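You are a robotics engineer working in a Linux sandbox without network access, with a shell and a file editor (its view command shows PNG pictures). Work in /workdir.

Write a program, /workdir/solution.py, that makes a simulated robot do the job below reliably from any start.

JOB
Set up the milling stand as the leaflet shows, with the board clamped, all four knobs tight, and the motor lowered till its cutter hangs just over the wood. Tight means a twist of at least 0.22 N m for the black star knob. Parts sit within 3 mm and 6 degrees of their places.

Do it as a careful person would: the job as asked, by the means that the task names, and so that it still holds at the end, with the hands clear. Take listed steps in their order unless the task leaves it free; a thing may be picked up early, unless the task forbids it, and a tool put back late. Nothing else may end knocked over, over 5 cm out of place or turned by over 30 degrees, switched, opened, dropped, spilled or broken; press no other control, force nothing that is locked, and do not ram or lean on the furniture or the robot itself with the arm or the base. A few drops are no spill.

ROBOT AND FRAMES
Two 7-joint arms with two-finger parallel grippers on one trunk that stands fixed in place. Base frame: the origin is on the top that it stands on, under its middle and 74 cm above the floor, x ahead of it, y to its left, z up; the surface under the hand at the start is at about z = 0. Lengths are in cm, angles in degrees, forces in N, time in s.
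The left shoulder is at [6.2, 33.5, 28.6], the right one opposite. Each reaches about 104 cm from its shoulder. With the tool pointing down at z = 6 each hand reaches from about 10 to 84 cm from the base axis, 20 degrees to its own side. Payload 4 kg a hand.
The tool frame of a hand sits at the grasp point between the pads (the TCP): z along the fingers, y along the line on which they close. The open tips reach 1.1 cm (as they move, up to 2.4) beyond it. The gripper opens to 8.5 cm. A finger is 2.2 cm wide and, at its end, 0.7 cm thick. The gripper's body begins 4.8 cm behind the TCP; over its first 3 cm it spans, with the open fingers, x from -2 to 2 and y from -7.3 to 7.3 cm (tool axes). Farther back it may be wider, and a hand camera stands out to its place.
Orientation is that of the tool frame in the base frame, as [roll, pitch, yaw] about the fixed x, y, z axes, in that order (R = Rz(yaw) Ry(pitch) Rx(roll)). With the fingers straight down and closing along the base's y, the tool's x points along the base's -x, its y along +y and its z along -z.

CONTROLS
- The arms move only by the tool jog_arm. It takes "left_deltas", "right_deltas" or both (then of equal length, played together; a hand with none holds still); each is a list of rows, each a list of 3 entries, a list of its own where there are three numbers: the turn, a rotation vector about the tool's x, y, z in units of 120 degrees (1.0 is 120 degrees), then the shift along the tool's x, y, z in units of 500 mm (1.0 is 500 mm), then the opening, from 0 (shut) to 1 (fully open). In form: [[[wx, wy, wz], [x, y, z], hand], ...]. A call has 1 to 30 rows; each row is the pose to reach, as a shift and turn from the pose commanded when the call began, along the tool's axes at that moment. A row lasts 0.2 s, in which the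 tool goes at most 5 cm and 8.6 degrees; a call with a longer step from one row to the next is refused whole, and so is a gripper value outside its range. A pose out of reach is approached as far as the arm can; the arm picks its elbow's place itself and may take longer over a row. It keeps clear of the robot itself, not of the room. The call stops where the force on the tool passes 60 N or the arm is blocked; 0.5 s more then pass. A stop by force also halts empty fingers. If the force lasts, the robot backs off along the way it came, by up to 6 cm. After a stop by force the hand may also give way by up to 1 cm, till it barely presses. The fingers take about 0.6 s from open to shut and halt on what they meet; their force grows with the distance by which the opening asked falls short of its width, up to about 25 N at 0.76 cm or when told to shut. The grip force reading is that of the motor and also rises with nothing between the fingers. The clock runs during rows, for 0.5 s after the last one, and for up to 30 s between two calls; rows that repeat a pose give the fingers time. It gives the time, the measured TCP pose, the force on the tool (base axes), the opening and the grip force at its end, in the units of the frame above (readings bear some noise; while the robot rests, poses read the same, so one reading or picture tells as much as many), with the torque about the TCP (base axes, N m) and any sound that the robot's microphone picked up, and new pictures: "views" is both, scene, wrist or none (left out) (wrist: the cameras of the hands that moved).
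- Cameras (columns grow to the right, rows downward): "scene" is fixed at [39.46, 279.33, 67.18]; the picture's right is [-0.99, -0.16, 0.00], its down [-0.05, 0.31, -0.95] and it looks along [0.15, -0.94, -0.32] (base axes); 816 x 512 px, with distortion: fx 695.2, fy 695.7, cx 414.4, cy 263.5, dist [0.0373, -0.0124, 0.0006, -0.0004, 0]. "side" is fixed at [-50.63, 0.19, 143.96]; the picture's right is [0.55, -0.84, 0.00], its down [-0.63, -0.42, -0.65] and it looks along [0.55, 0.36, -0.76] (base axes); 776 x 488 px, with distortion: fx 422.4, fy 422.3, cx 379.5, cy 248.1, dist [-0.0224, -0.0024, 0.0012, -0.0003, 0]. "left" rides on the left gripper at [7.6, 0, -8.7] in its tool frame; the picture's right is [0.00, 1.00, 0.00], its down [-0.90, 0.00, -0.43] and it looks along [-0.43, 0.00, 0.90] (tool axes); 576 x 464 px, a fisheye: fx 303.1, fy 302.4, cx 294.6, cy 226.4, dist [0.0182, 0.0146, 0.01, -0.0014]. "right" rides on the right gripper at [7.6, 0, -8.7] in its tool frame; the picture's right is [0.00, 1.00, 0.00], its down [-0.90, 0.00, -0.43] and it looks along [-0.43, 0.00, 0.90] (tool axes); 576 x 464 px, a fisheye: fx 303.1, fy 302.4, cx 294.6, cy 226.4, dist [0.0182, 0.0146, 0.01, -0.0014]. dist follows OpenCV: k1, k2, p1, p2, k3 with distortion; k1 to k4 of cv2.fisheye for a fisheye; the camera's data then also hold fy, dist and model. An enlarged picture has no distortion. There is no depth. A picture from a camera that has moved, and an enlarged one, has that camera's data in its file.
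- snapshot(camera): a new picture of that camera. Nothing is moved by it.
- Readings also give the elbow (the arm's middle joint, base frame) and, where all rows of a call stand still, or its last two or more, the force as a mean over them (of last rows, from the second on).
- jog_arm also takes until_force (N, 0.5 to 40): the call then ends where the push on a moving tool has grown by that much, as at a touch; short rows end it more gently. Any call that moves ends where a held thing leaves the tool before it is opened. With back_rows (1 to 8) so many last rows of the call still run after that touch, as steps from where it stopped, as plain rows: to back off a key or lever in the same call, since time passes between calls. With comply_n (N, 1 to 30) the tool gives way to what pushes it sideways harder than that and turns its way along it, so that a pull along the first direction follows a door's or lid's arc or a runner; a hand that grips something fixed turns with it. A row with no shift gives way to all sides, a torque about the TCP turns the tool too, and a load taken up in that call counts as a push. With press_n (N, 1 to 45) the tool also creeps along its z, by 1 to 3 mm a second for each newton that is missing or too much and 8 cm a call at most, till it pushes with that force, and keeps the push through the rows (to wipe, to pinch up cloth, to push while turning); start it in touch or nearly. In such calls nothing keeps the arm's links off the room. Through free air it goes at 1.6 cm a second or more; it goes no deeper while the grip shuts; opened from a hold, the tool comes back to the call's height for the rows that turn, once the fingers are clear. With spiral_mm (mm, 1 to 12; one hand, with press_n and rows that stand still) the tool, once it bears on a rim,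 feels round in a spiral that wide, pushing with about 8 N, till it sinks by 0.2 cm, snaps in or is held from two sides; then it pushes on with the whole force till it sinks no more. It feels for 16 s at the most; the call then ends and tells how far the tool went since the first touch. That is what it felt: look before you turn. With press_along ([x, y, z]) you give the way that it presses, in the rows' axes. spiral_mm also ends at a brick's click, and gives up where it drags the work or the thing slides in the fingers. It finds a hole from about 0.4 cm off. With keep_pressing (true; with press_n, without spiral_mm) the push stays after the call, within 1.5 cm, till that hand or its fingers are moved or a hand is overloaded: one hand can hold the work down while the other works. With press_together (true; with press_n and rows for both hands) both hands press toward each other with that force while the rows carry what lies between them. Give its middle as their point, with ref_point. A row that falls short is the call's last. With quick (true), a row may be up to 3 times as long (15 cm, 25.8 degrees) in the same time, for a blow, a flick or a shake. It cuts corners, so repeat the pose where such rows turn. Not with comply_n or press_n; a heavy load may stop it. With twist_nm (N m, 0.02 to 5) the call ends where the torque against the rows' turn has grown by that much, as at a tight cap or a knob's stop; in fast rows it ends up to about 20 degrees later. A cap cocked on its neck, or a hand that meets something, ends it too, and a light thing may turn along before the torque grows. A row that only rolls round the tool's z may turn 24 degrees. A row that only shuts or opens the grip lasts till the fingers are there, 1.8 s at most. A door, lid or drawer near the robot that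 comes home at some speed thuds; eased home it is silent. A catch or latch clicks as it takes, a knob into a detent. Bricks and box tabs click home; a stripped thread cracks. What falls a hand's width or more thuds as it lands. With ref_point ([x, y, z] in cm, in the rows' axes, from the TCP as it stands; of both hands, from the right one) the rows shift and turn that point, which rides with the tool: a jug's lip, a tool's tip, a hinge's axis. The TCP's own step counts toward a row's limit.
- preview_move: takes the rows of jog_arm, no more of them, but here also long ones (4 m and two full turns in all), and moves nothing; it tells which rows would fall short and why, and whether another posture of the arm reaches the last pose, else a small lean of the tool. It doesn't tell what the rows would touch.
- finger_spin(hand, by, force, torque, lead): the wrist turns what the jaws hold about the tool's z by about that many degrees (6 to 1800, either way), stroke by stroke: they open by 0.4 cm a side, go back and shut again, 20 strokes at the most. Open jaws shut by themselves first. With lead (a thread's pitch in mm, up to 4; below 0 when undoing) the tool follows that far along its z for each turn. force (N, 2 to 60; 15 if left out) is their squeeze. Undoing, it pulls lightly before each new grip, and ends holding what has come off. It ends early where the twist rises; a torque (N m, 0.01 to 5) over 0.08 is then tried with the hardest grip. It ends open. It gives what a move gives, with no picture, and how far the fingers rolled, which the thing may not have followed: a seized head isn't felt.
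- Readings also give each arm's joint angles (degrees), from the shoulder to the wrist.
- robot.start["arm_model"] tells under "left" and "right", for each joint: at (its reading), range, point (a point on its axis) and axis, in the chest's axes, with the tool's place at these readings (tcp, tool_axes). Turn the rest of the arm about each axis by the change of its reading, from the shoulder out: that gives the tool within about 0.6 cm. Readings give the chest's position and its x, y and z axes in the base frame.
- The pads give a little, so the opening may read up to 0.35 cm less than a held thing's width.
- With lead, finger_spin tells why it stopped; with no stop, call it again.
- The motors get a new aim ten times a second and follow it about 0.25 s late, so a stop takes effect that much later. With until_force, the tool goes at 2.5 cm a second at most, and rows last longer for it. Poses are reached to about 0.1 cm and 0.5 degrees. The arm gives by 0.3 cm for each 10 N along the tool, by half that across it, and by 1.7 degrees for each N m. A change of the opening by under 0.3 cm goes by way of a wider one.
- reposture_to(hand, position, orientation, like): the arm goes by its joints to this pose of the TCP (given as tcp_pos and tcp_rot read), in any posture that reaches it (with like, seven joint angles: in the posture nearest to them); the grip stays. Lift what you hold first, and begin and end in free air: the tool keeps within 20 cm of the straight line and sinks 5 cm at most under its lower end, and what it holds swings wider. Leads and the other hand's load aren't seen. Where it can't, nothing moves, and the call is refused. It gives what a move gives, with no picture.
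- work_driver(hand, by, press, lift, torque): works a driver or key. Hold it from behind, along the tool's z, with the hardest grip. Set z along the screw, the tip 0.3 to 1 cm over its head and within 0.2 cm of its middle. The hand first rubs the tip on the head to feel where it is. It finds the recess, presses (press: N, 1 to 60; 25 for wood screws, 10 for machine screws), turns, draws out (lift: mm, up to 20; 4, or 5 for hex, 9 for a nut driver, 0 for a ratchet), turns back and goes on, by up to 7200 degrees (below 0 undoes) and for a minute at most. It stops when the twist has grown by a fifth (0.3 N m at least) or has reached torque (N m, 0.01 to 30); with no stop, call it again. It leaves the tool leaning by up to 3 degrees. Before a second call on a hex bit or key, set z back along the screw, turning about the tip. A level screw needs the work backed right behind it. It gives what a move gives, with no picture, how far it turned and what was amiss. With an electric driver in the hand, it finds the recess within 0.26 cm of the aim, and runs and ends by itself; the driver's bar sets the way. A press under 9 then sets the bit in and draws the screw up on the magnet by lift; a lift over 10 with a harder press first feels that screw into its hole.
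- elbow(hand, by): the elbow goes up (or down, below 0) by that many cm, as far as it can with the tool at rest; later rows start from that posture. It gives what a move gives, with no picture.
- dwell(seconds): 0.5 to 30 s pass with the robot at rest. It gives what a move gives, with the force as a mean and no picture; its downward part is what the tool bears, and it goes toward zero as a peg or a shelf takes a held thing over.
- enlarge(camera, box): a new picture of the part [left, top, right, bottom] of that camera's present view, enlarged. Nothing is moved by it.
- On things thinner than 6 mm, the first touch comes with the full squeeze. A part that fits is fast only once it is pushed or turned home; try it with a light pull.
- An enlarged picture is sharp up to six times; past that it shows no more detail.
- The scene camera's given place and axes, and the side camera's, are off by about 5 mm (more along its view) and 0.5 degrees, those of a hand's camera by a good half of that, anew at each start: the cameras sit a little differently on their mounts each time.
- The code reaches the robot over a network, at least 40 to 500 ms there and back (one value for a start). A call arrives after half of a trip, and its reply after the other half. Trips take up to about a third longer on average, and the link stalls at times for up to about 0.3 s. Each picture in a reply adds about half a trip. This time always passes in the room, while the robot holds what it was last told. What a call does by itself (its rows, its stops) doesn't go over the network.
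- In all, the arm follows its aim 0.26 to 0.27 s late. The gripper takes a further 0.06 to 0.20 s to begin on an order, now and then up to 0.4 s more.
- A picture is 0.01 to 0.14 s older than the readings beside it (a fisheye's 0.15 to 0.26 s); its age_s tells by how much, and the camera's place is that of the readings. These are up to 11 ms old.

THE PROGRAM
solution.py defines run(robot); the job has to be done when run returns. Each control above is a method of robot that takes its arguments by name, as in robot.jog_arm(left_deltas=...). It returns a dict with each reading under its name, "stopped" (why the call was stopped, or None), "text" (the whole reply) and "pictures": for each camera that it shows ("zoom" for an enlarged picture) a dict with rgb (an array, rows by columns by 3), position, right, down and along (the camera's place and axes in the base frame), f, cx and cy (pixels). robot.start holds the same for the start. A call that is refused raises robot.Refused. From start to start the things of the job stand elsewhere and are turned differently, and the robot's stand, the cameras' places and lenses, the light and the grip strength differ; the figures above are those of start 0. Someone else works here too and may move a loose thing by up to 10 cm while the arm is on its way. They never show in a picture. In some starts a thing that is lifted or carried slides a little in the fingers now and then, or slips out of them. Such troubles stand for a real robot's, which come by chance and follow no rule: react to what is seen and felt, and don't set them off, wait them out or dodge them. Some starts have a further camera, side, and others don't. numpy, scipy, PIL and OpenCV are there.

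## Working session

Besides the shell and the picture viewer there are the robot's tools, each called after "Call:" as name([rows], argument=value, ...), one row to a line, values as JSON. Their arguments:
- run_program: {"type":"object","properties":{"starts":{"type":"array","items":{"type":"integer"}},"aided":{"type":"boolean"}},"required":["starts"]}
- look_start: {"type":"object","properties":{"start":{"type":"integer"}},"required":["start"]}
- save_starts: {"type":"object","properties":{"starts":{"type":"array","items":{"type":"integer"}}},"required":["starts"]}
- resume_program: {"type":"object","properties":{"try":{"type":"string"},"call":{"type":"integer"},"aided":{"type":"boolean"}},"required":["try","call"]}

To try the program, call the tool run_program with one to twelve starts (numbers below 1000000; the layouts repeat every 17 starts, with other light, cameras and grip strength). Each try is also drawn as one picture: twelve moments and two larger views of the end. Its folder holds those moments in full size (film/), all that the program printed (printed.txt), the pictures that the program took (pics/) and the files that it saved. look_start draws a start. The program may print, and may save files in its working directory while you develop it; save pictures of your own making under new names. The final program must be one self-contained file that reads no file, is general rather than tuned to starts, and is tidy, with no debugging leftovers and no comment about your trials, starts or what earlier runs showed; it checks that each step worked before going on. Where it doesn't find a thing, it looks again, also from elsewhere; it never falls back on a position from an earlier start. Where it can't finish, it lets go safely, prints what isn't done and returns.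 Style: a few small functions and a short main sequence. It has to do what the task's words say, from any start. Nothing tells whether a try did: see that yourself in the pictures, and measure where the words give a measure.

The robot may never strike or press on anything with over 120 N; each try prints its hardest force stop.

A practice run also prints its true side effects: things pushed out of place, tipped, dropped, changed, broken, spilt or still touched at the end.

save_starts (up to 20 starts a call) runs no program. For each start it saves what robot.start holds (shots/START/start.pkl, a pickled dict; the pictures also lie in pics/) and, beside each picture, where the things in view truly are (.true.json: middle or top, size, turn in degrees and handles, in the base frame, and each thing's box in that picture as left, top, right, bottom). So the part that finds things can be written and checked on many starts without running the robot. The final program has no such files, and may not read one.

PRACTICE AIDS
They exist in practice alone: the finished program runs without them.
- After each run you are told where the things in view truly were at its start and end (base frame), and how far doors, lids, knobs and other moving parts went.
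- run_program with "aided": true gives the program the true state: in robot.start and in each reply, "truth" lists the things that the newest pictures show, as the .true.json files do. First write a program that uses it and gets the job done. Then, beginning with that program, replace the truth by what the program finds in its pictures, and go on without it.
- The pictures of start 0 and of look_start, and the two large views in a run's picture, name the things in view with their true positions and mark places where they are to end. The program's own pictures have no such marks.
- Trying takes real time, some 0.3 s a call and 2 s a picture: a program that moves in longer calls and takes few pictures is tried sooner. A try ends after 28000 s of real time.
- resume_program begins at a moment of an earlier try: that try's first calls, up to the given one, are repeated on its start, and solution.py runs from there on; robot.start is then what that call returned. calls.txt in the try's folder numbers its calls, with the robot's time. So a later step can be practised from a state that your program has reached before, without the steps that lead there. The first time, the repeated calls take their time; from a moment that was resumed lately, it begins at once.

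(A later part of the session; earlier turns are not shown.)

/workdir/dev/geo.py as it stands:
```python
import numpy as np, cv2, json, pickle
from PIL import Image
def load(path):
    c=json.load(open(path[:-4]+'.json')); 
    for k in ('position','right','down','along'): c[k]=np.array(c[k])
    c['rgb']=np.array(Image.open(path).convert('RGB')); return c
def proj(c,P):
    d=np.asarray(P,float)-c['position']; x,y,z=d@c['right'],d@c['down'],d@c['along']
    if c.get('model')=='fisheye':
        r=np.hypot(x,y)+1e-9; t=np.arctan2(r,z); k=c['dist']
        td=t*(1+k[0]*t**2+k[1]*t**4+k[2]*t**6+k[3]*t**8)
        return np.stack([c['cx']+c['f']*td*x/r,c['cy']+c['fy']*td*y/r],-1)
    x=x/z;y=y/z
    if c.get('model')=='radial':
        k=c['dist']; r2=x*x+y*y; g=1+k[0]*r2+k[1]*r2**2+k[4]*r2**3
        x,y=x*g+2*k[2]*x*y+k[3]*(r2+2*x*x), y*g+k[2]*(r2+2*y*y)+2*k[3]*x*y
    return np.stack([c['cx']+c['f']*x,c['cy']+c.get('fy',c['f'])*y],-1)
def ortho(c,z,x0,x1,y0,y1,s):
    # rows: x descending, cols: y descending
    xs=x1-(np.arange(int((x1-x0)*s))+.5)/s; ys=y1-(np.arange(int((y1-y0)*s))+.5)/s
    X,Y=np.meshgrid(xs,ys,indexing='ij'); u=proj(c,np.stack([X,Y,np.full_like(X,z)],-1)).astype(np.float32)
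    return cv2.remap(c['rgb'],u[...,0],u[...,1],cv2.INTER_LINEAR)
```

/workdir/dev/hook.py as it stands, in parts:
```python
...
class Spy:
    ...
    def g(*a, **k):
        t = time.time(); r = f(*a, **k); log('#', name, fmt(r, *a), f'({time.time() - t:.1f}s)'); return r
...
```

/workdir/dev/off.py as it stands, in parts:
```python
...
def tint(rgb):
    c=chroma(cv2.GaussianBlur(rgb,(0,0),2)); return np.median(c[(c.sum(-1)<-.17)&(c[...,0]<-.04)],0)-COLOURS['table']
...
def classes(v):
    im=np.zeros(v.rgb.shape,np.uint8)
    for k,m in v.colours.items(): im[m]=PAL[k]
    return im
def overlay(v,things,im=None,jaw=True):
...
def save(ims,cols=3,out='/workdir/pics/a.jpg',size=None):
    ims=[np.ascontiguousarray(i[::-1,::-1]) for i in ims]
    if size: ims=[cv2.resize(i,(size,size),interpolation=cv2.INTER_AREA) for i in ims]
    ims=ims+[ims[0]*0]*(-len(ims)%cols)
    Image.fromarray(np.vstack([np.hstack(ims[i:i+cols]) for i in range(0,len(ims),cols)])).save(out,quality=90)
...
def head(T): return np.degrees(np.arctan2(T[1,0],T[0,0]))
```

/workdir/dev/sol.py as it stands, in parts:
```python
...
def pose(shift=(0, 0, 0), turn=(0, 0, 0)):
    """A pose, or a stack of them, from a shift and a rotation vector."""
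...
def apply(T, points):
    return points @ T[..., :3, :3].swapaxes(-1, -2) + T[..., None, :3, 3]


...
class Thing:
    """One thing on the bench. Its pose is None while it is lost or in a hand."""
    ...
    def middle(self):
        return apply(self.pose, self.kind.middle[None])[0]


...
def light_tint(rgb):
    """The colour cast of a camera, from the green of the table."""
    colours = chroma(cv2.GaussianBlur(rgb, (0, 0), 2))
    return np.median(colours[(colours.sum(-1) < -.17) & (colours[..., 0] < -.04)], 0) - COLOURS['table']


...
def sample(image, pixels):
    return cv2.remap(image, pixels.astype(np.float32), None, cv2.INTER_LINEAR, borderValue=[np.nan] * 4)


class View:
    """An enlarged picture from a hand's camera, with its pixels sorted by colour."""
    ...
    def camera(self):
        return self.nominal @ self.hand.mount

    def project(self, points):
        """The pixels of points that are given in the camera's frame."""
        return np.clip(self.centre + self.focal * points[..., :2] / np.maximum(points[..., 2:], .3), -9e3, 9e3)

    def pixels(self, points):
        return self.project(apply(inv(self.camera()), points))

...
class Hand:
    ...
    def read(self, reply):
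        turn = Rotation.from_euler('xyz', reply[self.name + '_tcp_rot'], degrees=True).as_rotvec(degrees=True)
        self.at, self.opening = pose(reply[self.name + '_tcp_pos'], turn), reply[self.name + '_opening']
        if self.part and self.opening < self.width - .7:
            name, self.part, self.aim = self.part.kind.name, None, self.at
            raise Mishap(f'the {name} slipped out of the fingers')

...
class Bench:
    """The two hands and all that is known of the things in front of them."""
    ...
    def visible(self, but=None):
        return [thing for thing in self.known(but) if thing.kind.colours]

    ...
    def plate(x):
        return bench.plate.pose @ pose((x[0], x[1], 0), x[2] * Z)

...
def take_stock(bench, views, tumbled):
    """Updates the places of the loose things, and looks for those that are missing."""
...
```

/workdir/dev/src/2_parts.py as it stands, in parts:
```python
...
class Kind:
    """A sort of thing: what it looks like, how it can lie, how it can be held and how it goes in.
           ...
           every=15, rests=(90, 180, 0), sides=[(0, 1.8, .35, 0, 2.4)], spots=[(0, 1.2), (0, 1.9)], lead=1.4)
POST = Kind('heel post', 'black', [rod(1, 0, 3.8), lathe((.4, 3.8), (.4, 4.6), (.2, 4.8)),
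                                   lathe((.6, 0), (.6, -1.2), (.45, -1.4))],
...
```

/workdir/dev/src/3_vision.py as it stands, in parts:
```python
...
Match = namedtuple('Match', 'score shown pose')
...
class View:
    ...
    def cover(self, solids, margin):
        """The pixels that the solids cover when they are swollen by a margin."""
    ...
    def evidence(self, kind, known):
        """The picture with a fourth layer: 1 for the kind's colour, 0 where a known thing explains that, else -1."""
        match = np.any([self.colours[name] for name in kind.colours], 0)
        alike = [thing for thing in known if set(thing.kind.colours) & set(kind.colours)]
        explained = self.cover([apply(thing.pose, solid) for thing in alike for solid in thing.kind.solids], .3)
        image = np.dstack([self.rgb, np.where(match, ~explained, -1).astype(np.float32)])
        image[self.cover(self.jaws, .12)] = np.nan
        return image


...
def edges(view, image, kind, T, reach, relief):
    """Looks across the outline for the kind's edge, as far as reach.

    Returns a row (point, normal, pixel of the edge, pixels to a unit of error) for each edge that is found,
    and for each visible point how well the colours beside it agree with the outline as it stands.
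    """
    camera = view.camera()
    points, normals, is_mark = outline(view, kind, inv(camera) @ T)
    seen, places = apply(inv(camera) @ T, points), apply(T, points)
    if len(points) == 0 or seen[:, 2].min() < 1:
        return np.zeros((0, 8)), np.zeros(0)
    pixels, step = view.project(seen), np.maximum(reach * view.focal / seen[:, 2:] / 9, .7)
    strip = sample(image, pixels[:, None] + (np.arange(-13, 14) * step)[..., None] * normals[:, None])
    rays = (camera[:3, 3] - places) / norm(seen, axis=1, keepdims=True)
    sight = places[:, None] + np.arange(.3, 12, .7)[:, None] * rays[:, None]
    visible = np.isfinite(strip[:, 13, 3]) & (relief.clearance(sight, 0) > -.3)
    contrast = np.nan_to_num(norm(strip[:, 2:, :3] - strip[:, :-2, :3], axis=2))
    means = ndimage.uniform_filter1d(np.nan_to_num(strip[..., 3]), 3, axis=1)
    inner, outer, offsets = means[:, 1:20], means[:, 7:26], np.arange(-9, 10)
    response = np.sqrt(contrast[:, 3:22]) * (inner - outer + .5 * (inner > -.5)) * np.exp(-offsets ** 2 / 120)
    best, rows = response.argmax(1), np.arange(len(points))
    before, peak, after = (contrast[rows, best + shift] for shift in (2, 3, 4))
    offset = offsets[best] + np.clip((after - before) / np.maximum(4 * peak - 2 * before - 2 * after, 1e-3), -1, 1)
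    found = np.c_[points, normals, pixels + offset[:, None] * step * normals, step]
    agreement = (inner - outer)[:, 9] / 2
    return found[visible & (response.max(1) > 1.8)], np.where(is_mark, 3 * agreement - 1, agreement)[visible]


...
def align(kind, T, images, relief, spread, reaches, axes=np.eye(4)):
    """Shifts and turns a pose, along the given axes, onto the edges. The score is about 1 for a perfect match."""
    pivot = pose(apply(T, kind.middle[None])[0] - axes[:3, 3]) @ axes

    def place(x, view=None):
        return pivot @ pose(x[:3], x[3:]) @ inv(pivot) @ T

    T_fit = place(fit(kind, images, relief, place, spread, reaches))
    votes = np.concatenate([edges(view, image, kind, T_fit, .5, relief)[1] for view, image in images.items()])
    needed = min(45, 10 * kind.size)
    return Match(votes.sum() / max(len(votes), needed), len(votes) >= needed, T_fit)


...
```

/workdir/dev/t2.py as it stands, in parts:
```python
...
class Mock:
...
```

```bash
cd /workdir/dev; cat >> off.py <<'E'
def load(f,hands=None):
    d=pickle.load(open(f,'rb')); d['rgb']=cv2.imdecode(d['rgb'],1)
    h=types.SimpleNamespace(at=d['at'],opening=d['opening'],tint=d['tint'],mount=d['mount'],name=d['hand'],offset=d['offset'],part=None,hold=d['hold'])
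    v=View(h,d); v.d=d; v.file=f; return v
def load_run(dirn):
    vs=[load(f) for f in sorted(glob.glob(dirn+'/v*.pkl'))]
    last={v.hand.name:v for v in vs}
    for v in vs: v.hand.mount=last[v.hand.name].d['mount']
    return vs
def truths(vs):
    out=[]
    for v in vs:
        for t in v.d['truth'] or []:
            if not any(o['name']==t['name'] and norm(np.subtract(o['centre'],t['centre']))<1 for o in out): out.append(t)
    return out
def terr(thing,tr):
    c=[t for t in tr if t['name'].endswith(thing.kind.name)]
    if not c or thing.pose is None: return None
    m=thing.middle(); t=min(c,key=lambda t:norm(t['centre']-m))
    if norm(t['centre']-m)>3: return None
    e=thing.kind.every if thing.kind.every>15 else 1e-9
    return (m-t['centre']).round(2), round((head(thing.pose)-t['yaw']+e/2)%e-e/2,1)
def bench_of(s,vs):
    import t2
    b=Bench(t2.Mock(s%17)); b.plate.pose=[p for n,p,f in vs[-1].d['things'] if n=='base plate'][0]
    if b.unseen in b.things: b.things.remove(b.unseen)
    return b
E
cat > t3.py <<'E'
from off import *
s=int(sys.argv[1]); vs=load_run(f'/workdir/runs/012_start{s}'); b=bench_of(s,vs); tr=truths(vs)
os=sol.search
def srch(kind,*a):
    t=time.time(); r=os(kind,*a); print(kind.name,round(r.score,2),None if r.pose is None else (r.pose[:3,3].round(1),round(head(r.pose))),terr(Thing(kind,r.pose),tr),round(time.time()-t,1)); return r
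sol.search=srch
take_stock(b,vs,False)
save([overlay(v,b.visible()) for v in vs],4,size=480)
E
python3 t3.py 7
```

```text
leaflet 0.75 (array([ 61.1, -20. ,   0. ]), 0) None 2.1
motor block 0.75 (array([ 50.5, -47.9,   0. ]), 83) None 1.9
rack 0.83 (array([50.6, 10.6,  0. ]), 108) None 2.3
stop peg 0.98 (array([49.8,  5.5,  2.4]), -8) (array([-0.  ,  0.08, -0.05]), np.float64(0.0)) 0.3
stop peg 1.0 (array([54.2,  6.9,  2.4]), -2) (array([-0.  ,  0.02, -0.05]), np.float64(0.0)) 0.5
stop peg 0.98 (array([52.7, 11.3,  2.4]), 38) (array([ 0.04, -0.02, -0.05]), np.float64(-0.0)) 0.4
stop peg 0.97 (array([48.4,  9.9,  2.4]), 8) (array([-0.03,  0.06, -0.05]), np.float64(0.0)) 0.5
packing board 0.95 (array([34.3, 15.1,  0. ]), 92) (array([-0.06,  0.05,  0.  ]), np.float64(0.1)) 0.9
hardwood board 0.69 (array([17.9,  6.2,  0. ]), -114) (array([-0.  ,  0.27, -0.  ]), np.float64(-0.1)) 4.1
heel post 0.33 (array([ 31.4, -44.4,   0. ]), 38) None 0.9
heel post 0.33 (array([ 31.4, -44.4,   0. ]), 38) None 1.0
strap clamp 0.97 (array([47. , 30.3,  0. ]), -10) (array([0.03, 0.01, 0.  ]), np.float64(-0.3)) 1.1
strap clamp 0.99 (array([42.4, 22.3,  0. ]), -3) (array([-0.04,  0.12,  0.  ]), np.float64(0.9)) 1.1
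star knob 0.89 (array([ 22.8, -55.2,   0. ]), 5) (array([-0.01,  0.03,  0.03]), np.float64(0.2)) 0.7
star knob 0.86 (array([ 22.7, -43.6,   0. ]), 29) None 0.7
depth sleeve 0.66 (array([ 15.6, -68.2,   0. ]), 1) (array([-0.12,  0.07,  0.  ]), np.float64(-0.0)) 0.8
depth sleeve 0.21 (array([ 13.7, -55.1,   0. ]), 85) (array([0.48, 0.02, 0.  ]), np.float64(0.0)) 0.9
motor bridge 0.71 (array([ 40.2, -58.5,   0. ]), 92) (array([-0.05, -0.03,  0.  ]), np.float64(-0.8)) 2.9
star knob 0.84 (array([ 13. , -38.6,  -0. ]), 10) (array([-0.06,  0.08,  0.03]), np.float64(-1.0)) 0.8
star knob 0.73 (array([ 30.8, -44.9,   0. ]), 20) None 1.6
milling motor 0.37 (array([ 50.5, -47.9,   6.8]), -1) (array([ 0.03, -0.09, -0.05]), np.float64(0.0)) 1.2
```

View /workdir/pics/a.jpg

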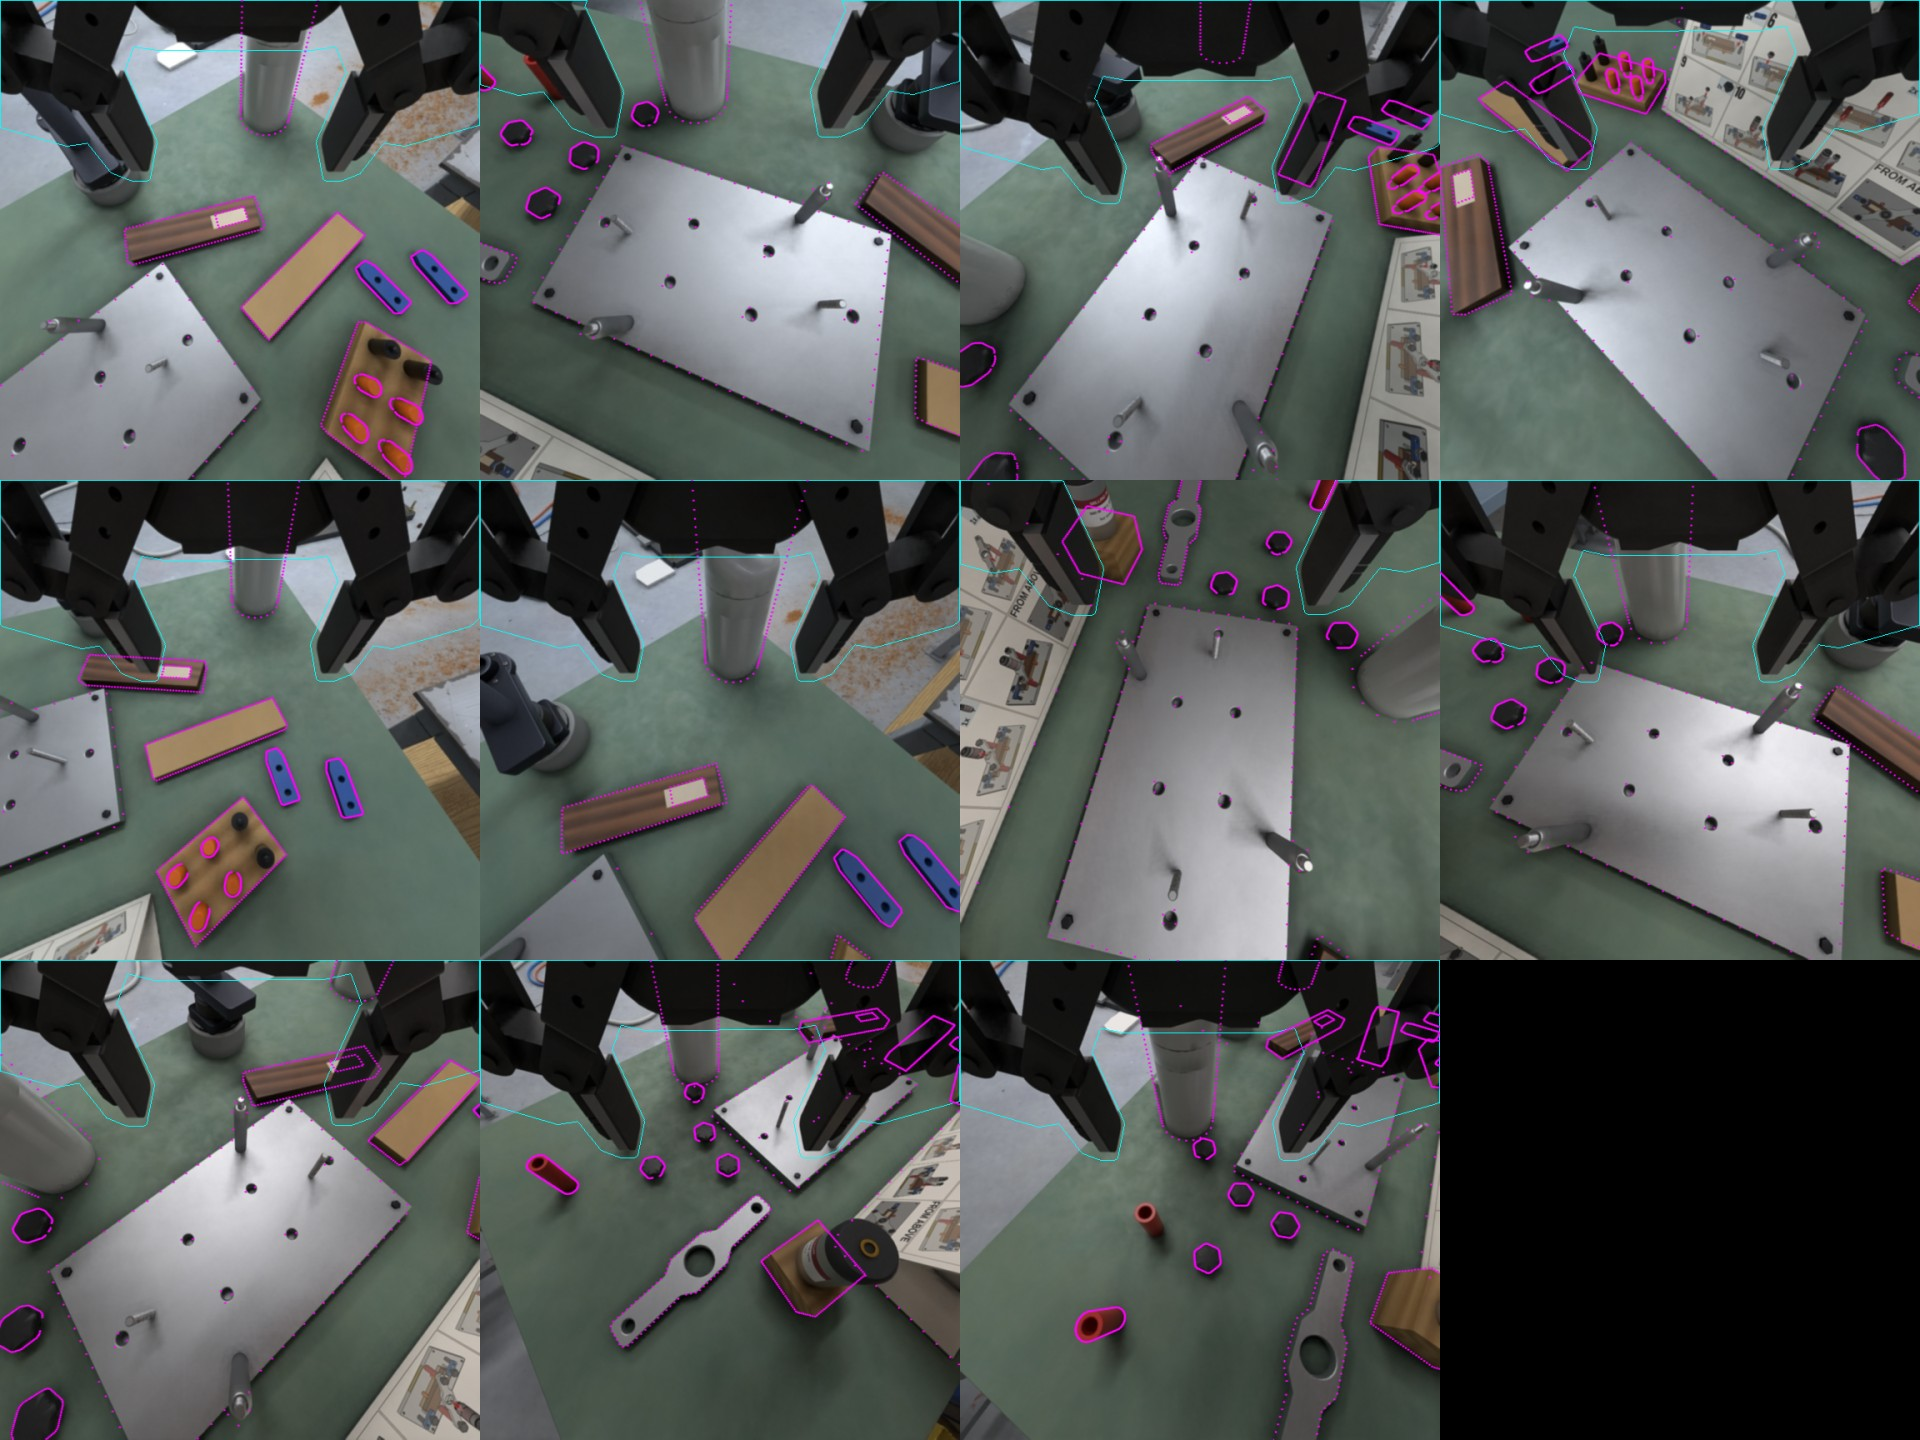

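```bash
cd /workdir/dev; cat > t4.py <<'E'
from off import *
s=int(sys.argv[1]); vs=load_run(f'/workdir/runs/012_start{s}'); idx=[int(a) for a in sys.argv[2:]]
save([vs[i].rgb.astype(np.uint8) for i in idx]+[classes(vs[i]) for i in idx],len(idx),size=460)
E
python3 t4.py 7 0 4 9 10
```

```text
(no output)
```

View /workdir/pics/a.jpg

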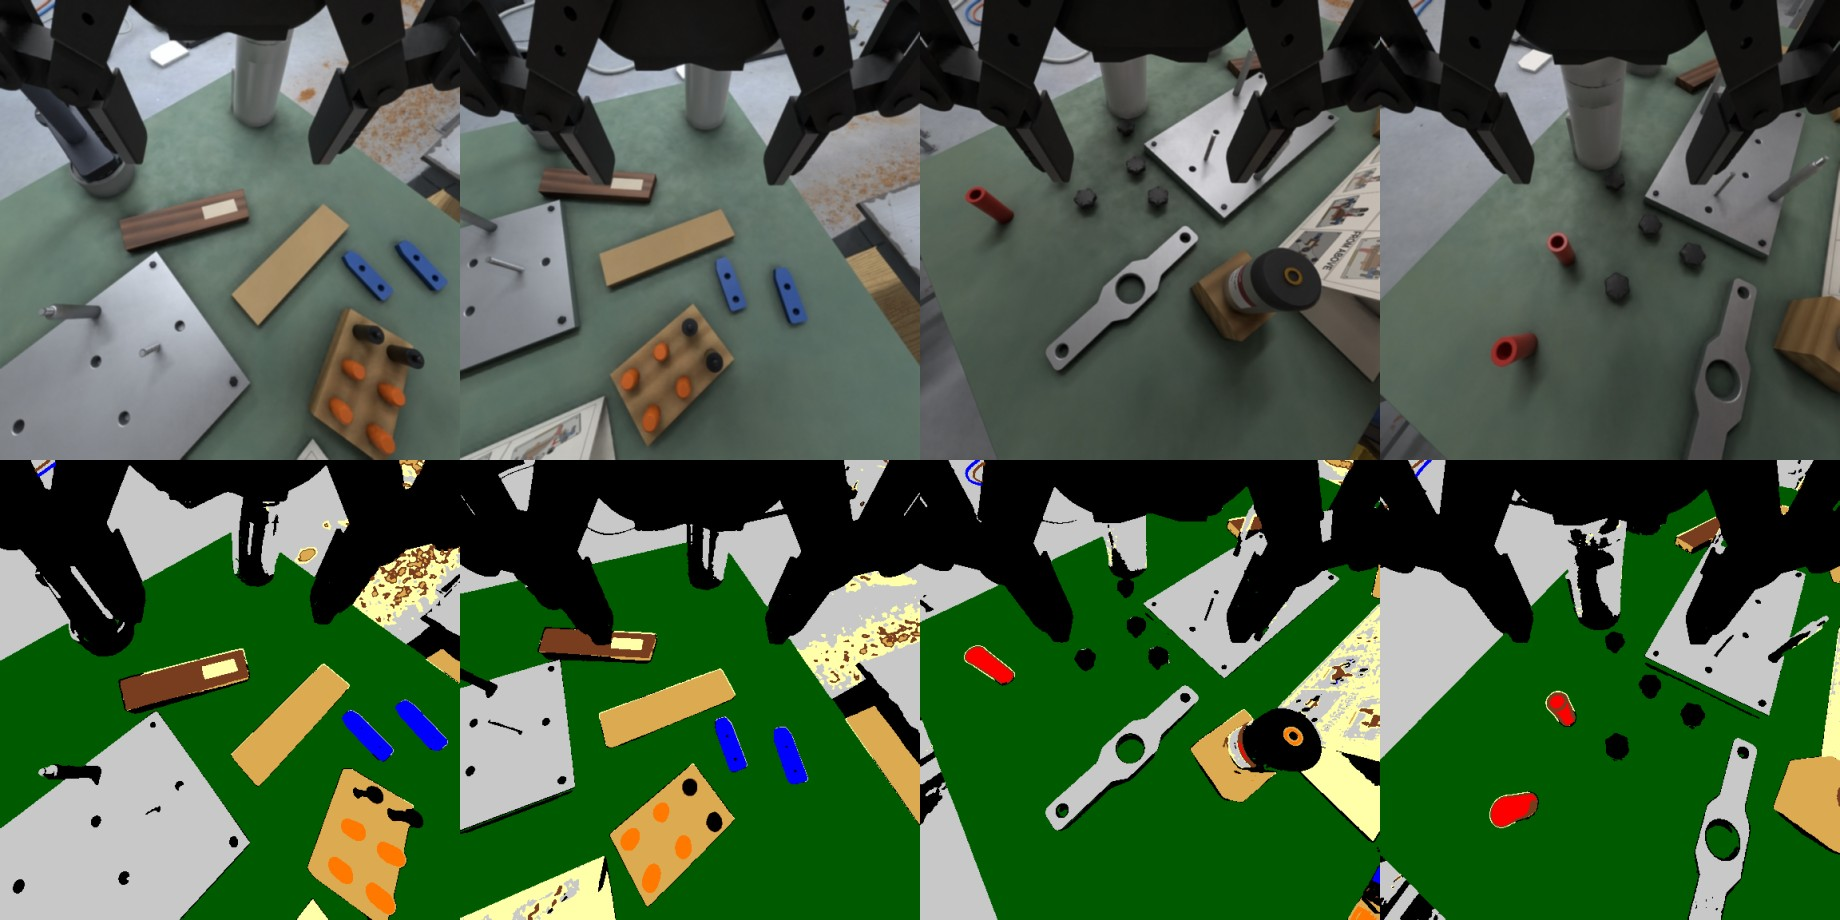

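```bash
cd /workdir/dev; cat > t5.py <<'E'
from off import *
ims=[];cl=[]
for s in (1,3,5,7,9,11):
    vs=load_run(f'/workdir/runs/012_start{s}'); tr=truths(vs)
    p=np.mean([t['centre'] for t in tr if 'post' in t['name']],0)
    v=vs[4]; u=v.pixels(p[None])[0].astype(int); a,b=max(u[1]-50,0),max(u[0]-50,0); c=(slice(a,a+100),slice(b,b+100))
    ims.append(cv2.resize(v.rgb[c].astype(np.uint8),(300,300),interpolation=cv2.INTER_NEAREST)); cl.append(cv2.resize(classes(v)[c],(300,300),interpolation=cv2.INTER_NEAREST))
    L=v.rgb.max(2); print(s,'table',np.median(L[v.colours['table']]).round(),'tint',v.hand.tint.round(2),[ (light_tint(w.d['rgb'])-w.hand.tint).round(2).tolist() for w in vs[::3]])
    for t in tr:
        if 'post' in t['name']:
            for w in vs[:1]+vs[4:5]:
                P=np.array(t['centre'])+np.outer([-1.4,-1,-.3,.5,1.2],Z); q=w.pixels(P)
                d=w.camera()[:3,3]-t['centre']; d[2]=0; q=w.pixels(P+d/norm(d))
                if (q>0).all() and (q<575).all(): print('   ',[w.rgb[int(y),int(x)].astype(int).tolist() for x,y in q])
            break
save(ims+cl,6)
E
python3 t5.py
```

```text
1 table 102.0 tint [-0.02  0.08] [[0.0, -0.0], [0.01, 0.01], [-0.0, 0.0], [-0.0, 0.0]]
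    [[100, 81, 60], [79, 64, 46], [61, 48, 33], [57, 46, 32], [58, 48, 36]]
3 table 103.0 tint [-0.08  0.1 ] [[0.0, 0.01], [0.0, 0.01], [0.01, -0.0], [0.0, 0.0]]
    [[43, 35, 23], [26, 21, 13], [29, 24, 17], [31, 25, 18], [31, 26, 19]]
    [[57, 47, 34], [52, 43, 30], [49, 41, 29], [49, 41, 29], [48, 41, 30]]
5 table 102.0 tint [ 0.03 -0.01] [[-0.0, 0.0], [-0.0, 0.01], [-0.0, 0.0], [-0.0, 0.0]]
    [[122, 94, 64], [113, 87, 59], [113, 87, 59], [97, 73, 48], [75, 54, 33]]
7 table 110.0 tint [-0.02  0.03] [[0.0, 0.01], [0.0, 0.01], [0.0, 0.0], [0.0, 0.01]]
    [[26, 21, 11], [21, 18, 12], [26, 22, 17], [27, 24, 17], [28, 24, 16]]
    [[87, 76, 61], [87, 76, 61], [87, 76, 61], [87, 76, 61], [87, 76, 61]]
9 table 118.0 tint [ 0.   -0.04] [[-0.0, -0.0], [0.01, 0.01], [-0.0, 0.0], [0.0, 0.0]]
    [[93, 73, 46], [77, 59, 36], [69, 55, 35], [70, 57, 38], [68, 57, 40]]
11 table 113.0 tint [-0.03  0.01] [[0.0, 0.0], [0.0, 0.01], [0.01, 0.0], [0.01, 0.0]]
    [[27, 19, 8], [19, 14, 6], [25, 16, 9], [26, 18, 9], [25, 18, 11]]
    [[89, 74, 50], [89, 74, 50], [72, 60, 42], [72, 60, 42], [72, 60, 42]]
```

View /workdir/pics/a.jpg

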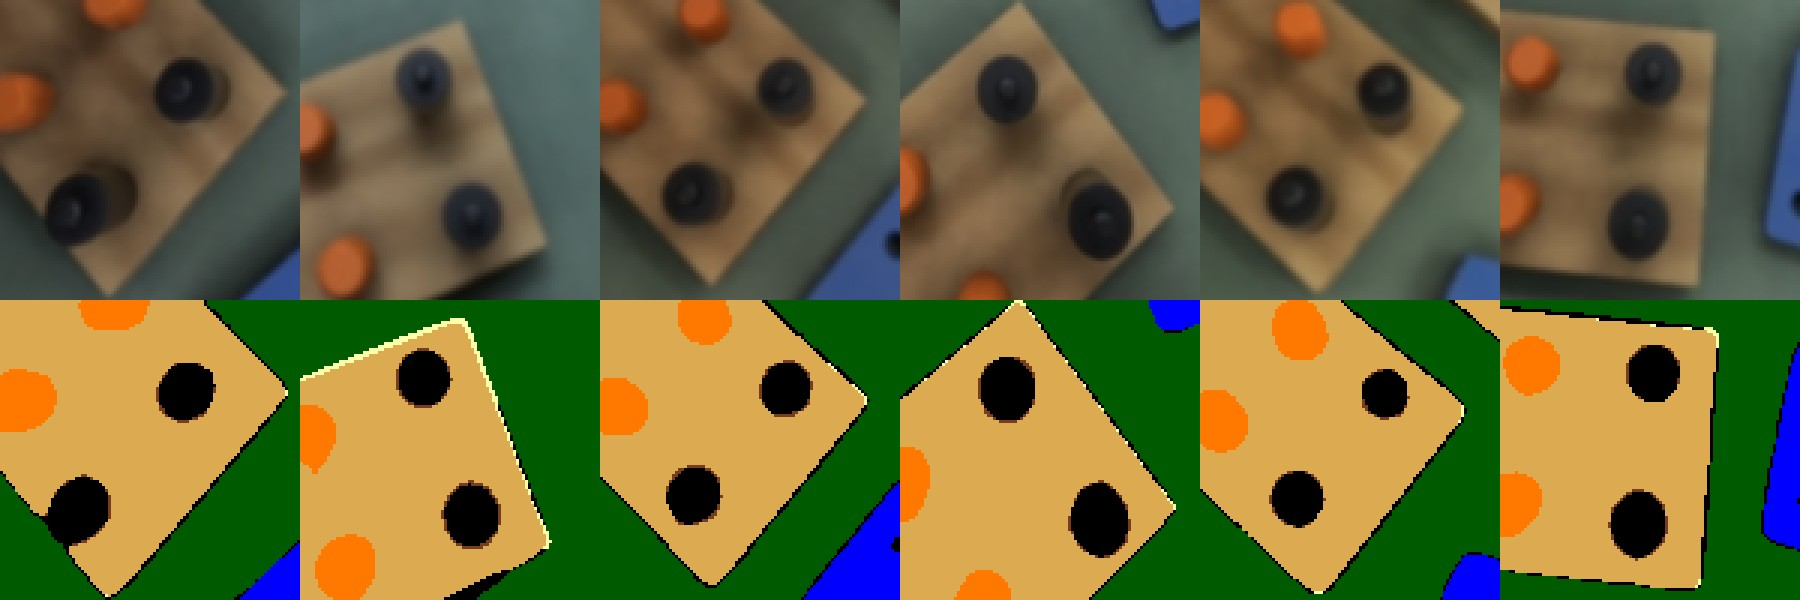

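```bash
cd /workdir/dev; python3 - <<'E'
import re
p='src/3_vision.py'; s=open(p).read()
a=s.index("        match = np.any("); b=s.index("        image[self.cover(self.jaws")
s=s[:a]+'''        image = np.dstack([self.rgb, np.full(self.rgb.shape[:2], -1, np.float32)])
        for name in kind.colours:
            alike = [apply(thing.pose, solid) for thing in known if name in thing.kind.colours[:2]
                     for solid in thing.kind.solids]
            image[self.colours[name], 3] = ~self.cover(alike, .3)[self.colours[name]]
'''+s[b:]
s=s.replace("    and for each visible point how well the colours beside it agree with the outline as it stands.","    and for each visible point how well the colours beside it agree with the outline, and how well they could.")
s=s.replace("np.zeros((0, 8)), np.zeros(0)","np.zeros((0, 8)), np.zeros((0, 2))")
s=s.replace('''    agreement = (inner - outer)[:, 9] / 2
    return found[visible & (response.max(1) > 1.8)], np.where(is_mark, 3 * agreement - 1, agreement)[visible]
''','''    agreement, telling = (inner - outer)[:, 9] / 2, abs(np.nan_to_num(strip[:, [9, 10, 11, 15, 16, 17], 3])).mean(1)
    votes = np.c_[np.where(is_mark, 3 * agreement - telling, agreement), telling]
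    return found[visible & (response.max(1) > 1.8)], votes[visible]
''')
s=s.replace('''    votes = np.concatenate([edges(view, image, kind, T_fit, .5, relief)[1] for view, image in images.items()])
    needed = min(45, 10 * kind.size)
    return Match(votes.sum() / max(len(votes), needed), len(votes) >= needed, T_fit)''','''    votes, most = sum(edges(view, image, kind, T_fit, .5, relief)[1].sum(0) for view, image in images.items())
    needed = min(40, 8 * kind.size)
    return Match(votes / max(most, needed), most >= needed, T_fit)''')
open(p,'w').write(s)
p='src/2_parts.py'; s=open(p).read()
s=s.replace("Kind('heel post', 'black',","Kind('heel post', 'black pale',")
open(p,'w').write(s)
E
cat > t6.py <<'E'
from off import *
from multiprocessing import Pool
def one(s):
    vs=load_run(f'/workdir/runs/012_start{s}'); b=bench_of(s,vs); tr=truths(vs); out=[]; t0=time.process_time()
    os=sol.search
    def srch(kind,*a):
        r=os(kind,*a); e=terr(Thing(kind,r.pose),tr)
        out.append(f"{kind.name.split()[-1][:4]} {r.score:.2f}"+('' if r.pose is None else f" {norm(e[0][:2])*10:.0f}mm" + (f"/{e[1]:.0f}d" if abs(e[1])>2 else '') if e else f" @{r.pose[0,3]:.1f},{r.pose[1,3]-b.plate.pose[1,3]:.1f}")); return r
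    sol.search=srch
    take_stock(b,vs,False); sol.search=os
    pickle.dump([(t.kind.name,t.pose,t.fixed) for t in b.things],open(f'/workdir/dev/stock{s}.pkl','wb'))
    return f'{s} ({time.process_time()-t0:.0f}s): '+'; '.join(out)
if __name__=='__main__':
    for r in Pool(2).imap(one,[int(a) for a in sys.argv[1:]] or range(1,13)): print(r)
E
OMP_NUM_THREADS=1 OPENBLAS_NUM_THREADS=1 python3 t6.py
```

```text
1 (23s): leaf 0.55 @58.4,-0.5; bloc 0.82 @54.6,-28.9; rack 0.92 @51.6,29.4; peg 0.99 1mm; peg 0.95 1mm; peg 0.95 0mm; peg 1.00 1mm; boar 0.96 0mm; boar 0.78 2mm; post 0.70 1mm; post 0.86 0mm; clam 1.00 1mm; clam 0.87 0mm; knob 0.93 @34.1,-31.4; knob 0.86 0mm; slee 0.90 2mm; slee 0.91 1mm; brid 0.75 1mm; knob 0.85 @31.4,-24.8; knob 0.84 1mm; moto 0.27 @6.2,-66.9
2 (26s): leaf 0.67 @67.6,-11.8; bloc 0.72 @50.5,66.3; rack 0.80 @48.4,31.0; peg 0.94 1mm; peg 0.93 1mm; peg 0.98 1mm; peg 0.98 1mm; boar 0.90 1mm; boar 0.63 4mm; post 0.47 @20.1,-34.4; post 0.47 @20.1,-34.4; clam 0.99 1mm; clam 0.74 1mm; knob 0.80 @28.8,-26.7; knob 0.83 @19.2,-34.0; slee 0.81 1mm; slee 0.69 1mm; brid 0.75 1mm; knob 0.90 1mm; knob 0.77 1mm; moto 0.13 @63.9,28.7
3 (28s): leaf 0.65 @60.6,-3.7; bloc 0.77 @48.9,-32.0; rack 0.91 @45.2,29.6; peg 1.00 1mm; peg 0.98 1mm; peg 0.89 1mm; peg 0.97 1mm; boar 0.88 1mm; boar 0.43 3mm; post 0.36 @29.5,-35.2; post 0.36 @29.5,-35.2; clam 1.00 1mm; clam 0.96 1mm; knob 0.92 @29.8,-35.9; knob 0.90 1mm; slee 0.45 1mm; slee 0.45 1mm; brid 0.27 @0.6,73.1; knob 0.79 0mm; knob 0.71 @29.6,-24.1; moto 0.24 @-4.6,-22.8
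4 (26s): leaf 0.74 @69.8,10.5; bloc 0.77 @52.4,-30.0; rack 0.86 @48.3,29.6; peg 1.00 1mm; peg 1.00 1mm; peg 1.00 0mm; peg 1.00 1mm; boar 0.99 1mm; boar 0.47 3mm; post 0.41 @13.9,-14.5; post 0.41 @13.9,-14.5; clam 0.88 1mm; clam 0.98 1mm; knob 0.96 @24.6,-36.5; knob 0.92 1mm; slee 0.77 1mm; slee 0.72 1mm; brid 0.37 @43.8,-64.4; knob 0.89 @26.7,-26.7; knob 0.75 0mm; moto 0.14 @41.8,-44.2
5 (24s): leaf 0.64 @58.6,-1.7; bloc 0.68 @47.9,-30.3; rack 0.85 @45.9,30.0; peg 0.96 1mm; peg 0.99 1mm; peg 1.00 1mm; peg 1.00 1mm; boar 0.98 1mm; boar 0.72 3mm; post 0.44 @6.2,-68.6; post 0.44 @6.2,-68.6; clam 0.86 2mm; clam 0.87 1mm; knob 0.84 @31.5,-36.6; knob 0.89 1mm; slee 0.83 0mm; slee 0.69 0mm; brid 0.71 1mm; knob 0.88 @30.6,-24.8; knob 0.72 0mm; moto 0.88 1mm
6 (24s): leaf 0.74 @68.9,-12.2; bloc 0.77 @49.1,-30.4; rack 0.81 @46.2,31.2; peg 0.90 1mm; peg 0.99 1mm; peg 0.98 1mm; peg 0.98 1mm; boar 0.96 0mm; boar 0.71 1mm; post 0.44 @16.9,-32.0; post 0.44 @16.9,-32.0; clam 0.98 1mm; clam 0.92 1mm; knob 0.85 1mm; knob 0.83 @28.8,-23.8; slee 0.81 1mm; slee 0.83 1mm; brid 0.38 @6.9,65.1; knob 0.84 @25.6,-30.3; knob 0.91 2mm; moto 0.25 @7.9,65.8
7 (24s): leaf 0.80 @72.1,11.7; bloc 0.77 @50.5,-27.7; rack 0.86 @50.6,30.8; peg 1.00 1mm; peg 1.00 0mm; peg 0.99 0mm; peg 0.99 1mm; boar 0.97 1mm; boar 0.72 3mm; post 0.36 @31.4,-24.2; post 0.36 @31.4,-24.2; clam 0.99 0mm; clam 1.00 1mm; knob 0.81 @30.8,-24.7; knob 0.95 0mm; slee 0.72 1mm; slee 0.22 5mm; brid 0.26 @8.1,65.9; knob 0.92 @22.7,-23.4; knob 0.88 1mm; moto 0.26 @-5.6,61.0
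8 (24s): leaf 0.64 @57.5,-2.5; bloc 0.73 @51.0,-31.2; rack 0.84 @46.5,30.9; peg 0.98 1mm; peg 0.96 1mm; peg 0.99 0mm; peg 0.98 1mm; boar 0.93 0mm; boar 0.52 2mm; post 0.40 @1.0,-70.0; post 0.40 @1.0,-70.0; clam 1.00 0mm; clam 0.88 1mm; knob 0.82 @28.0,-25.5; knob 0.91 0mm; slee 0.96 1mm; slee 0.71 0mm; brid 0.71 1mm; knob 0.88 @19.8,-23.6; knob 0.92 1mm/-2d; moto 0.80 0mm
9 (26s): leaf 0.85 @60.0,-3.4; bloc 0.73 @50.6,-30.5; rack 0.79 @43.9,28.9; peg 0.95 1mm; peg 0.99 1mm; peg 0.93 1mm; peg 0.92 1mm; boar 0.99 1mm; boar 0.62 1mm; post 0.39 @27.5,-25.3; post 0.39 @27.5,-25.3; clam 0.99 0mm; clam 0.83 0mm; knob 0.86 @26.8,-25.1; knob 0.88 0mm; slee 0.87 1mm; slee 0.91 1mm; brid 0.57 @23.0,-3.8; knob 0.89 1mm; knob 0.75 @27.5,-35.2; moto 0.13 @8.3,-64.0
10 (27s): leaf 0.76 @61.0,0.2; bloc 0.76 @48.3,-31.4; rack 0.90 @43.7,27.7; peg 0.98 1mm; peg 1.00 0mm; peg 1.00 0mm; peg 0.99 1mm; boar 0.96 1mm; boar 0.61 2mm; post 0.34 @20.2,-23.3; post 0.34 @20.2,-23.3; clam 0.95 2mm; clam 0.85 2mm; knob 0.89 @30.3,-35.4; knob 0.87 1mm; slee 0.71 2mm; slee 0.71 2mm; brid 0.78 1mm; knob 0.89 1mm; knob 0.80 @30.7,-25.5; moto 0.88 1mm
11 (24s): leaf 0.89 @72.1,11.0; bloc 0.77 @47.6,-28.5; rack 0.89 @46.4,30.3; peg 1.00 0mm; peg 1.00 1mm; peg 1.00 1mm; peg 0.99 1mm; boar 0.97 1mm; boar 0.73 1mm; post 0.42 @18.2,-24.7; post 0.42 @18.2,-24.7; clam 0.99 1mm; clam 0.87 1mm; knob 0.85 @28.2,-24.1; knob 0.89 1mm; slee 0.92 2mm; slee 0.85 2mm; brid 0.74 1mm; knob 0.84 @31.4,-31.6; knob 0.84 2mm; moto 0.21 @44.1,63.1
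12 (24s): leaf 0.89 @70.5,10.8; bloc 0.74 @50.4,66.6; rack 0.84 @47.1,29.7; peg 0.97 1mm; peg 0.96 1mm; peg 0.96 1mm; peg 0.95 1mm; boar 0.97 1mm; boar 0.69 3mm; post 0.42 @21.0,-26.0; post 0.42 @21.0,-26.0; clam 0.83 1mm; clam 0.98 0mm; knob 0.84 1mm; knob 0.84 @27.3,-34.2; slee 0.84 0mm; slee 0.79 1mm; brid 0.35 @44.3,-64.1; knob 0.80 0mm; knob 0.73 @29.6,-24.5; moto 0.17 @50.6,-16.8
```

```bash
cd /workdir/dev; cat > t7.py <<'E'
from off import *
# top-down mosaics
def mosaic(vs,py,z=0,res=.25):
    xs=np.arange(-20,90,res); ys=np.arange(-80,80,res)+py
    P=np.stack(np.meshgrid(xs,ys,z,indexing='ij'),-1)[:,:,0]
    S=[]
    for v in vs:
        im=np.dstack([v.rgb,np.ones(v.rgb.shape[:2],np.float32)]); im[v.cover(v.jaws,.12)]=np.nan
        c=apply(inv(v.camera()),P); a=sample(im,v.project(c)); a[c[...,2]<2]=np.nan; S.append(a[...,:3])
    S=np.array(S); g=S[...,1]/(S[...,0]+S[...,2]+8); g[np.isnan(g)]=-1
    im=np.nan_to_num(np.take_along_axis(S,g.argmax(0)[None,...,None],0)[0]).astype(np.uint8).copy()
    for x in range(-20,90,10): im[int((x+20)/res),::4]=(255,255,0) if x else (255,0,0)
    for y in range(-80,80,10): im[::4,int((y+80)/res)]=(255,255,0) if y else (255,0,0)
    return im
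if __name__=='__main__':
    ims=[]
    for s in [int(a) for a in sys.argv[1:]]:
        vs=load_run(f'/workdir/runs/012_start{s}'); b=bench_of(s,vs); ims.append(mosaic(vs,round(b.plate.pose[1,3]/10)*10))
    save(ims,3)
E
python3 t7.py 1 2 3 4 5 7 8 11 12
```

```text
(no output)
```

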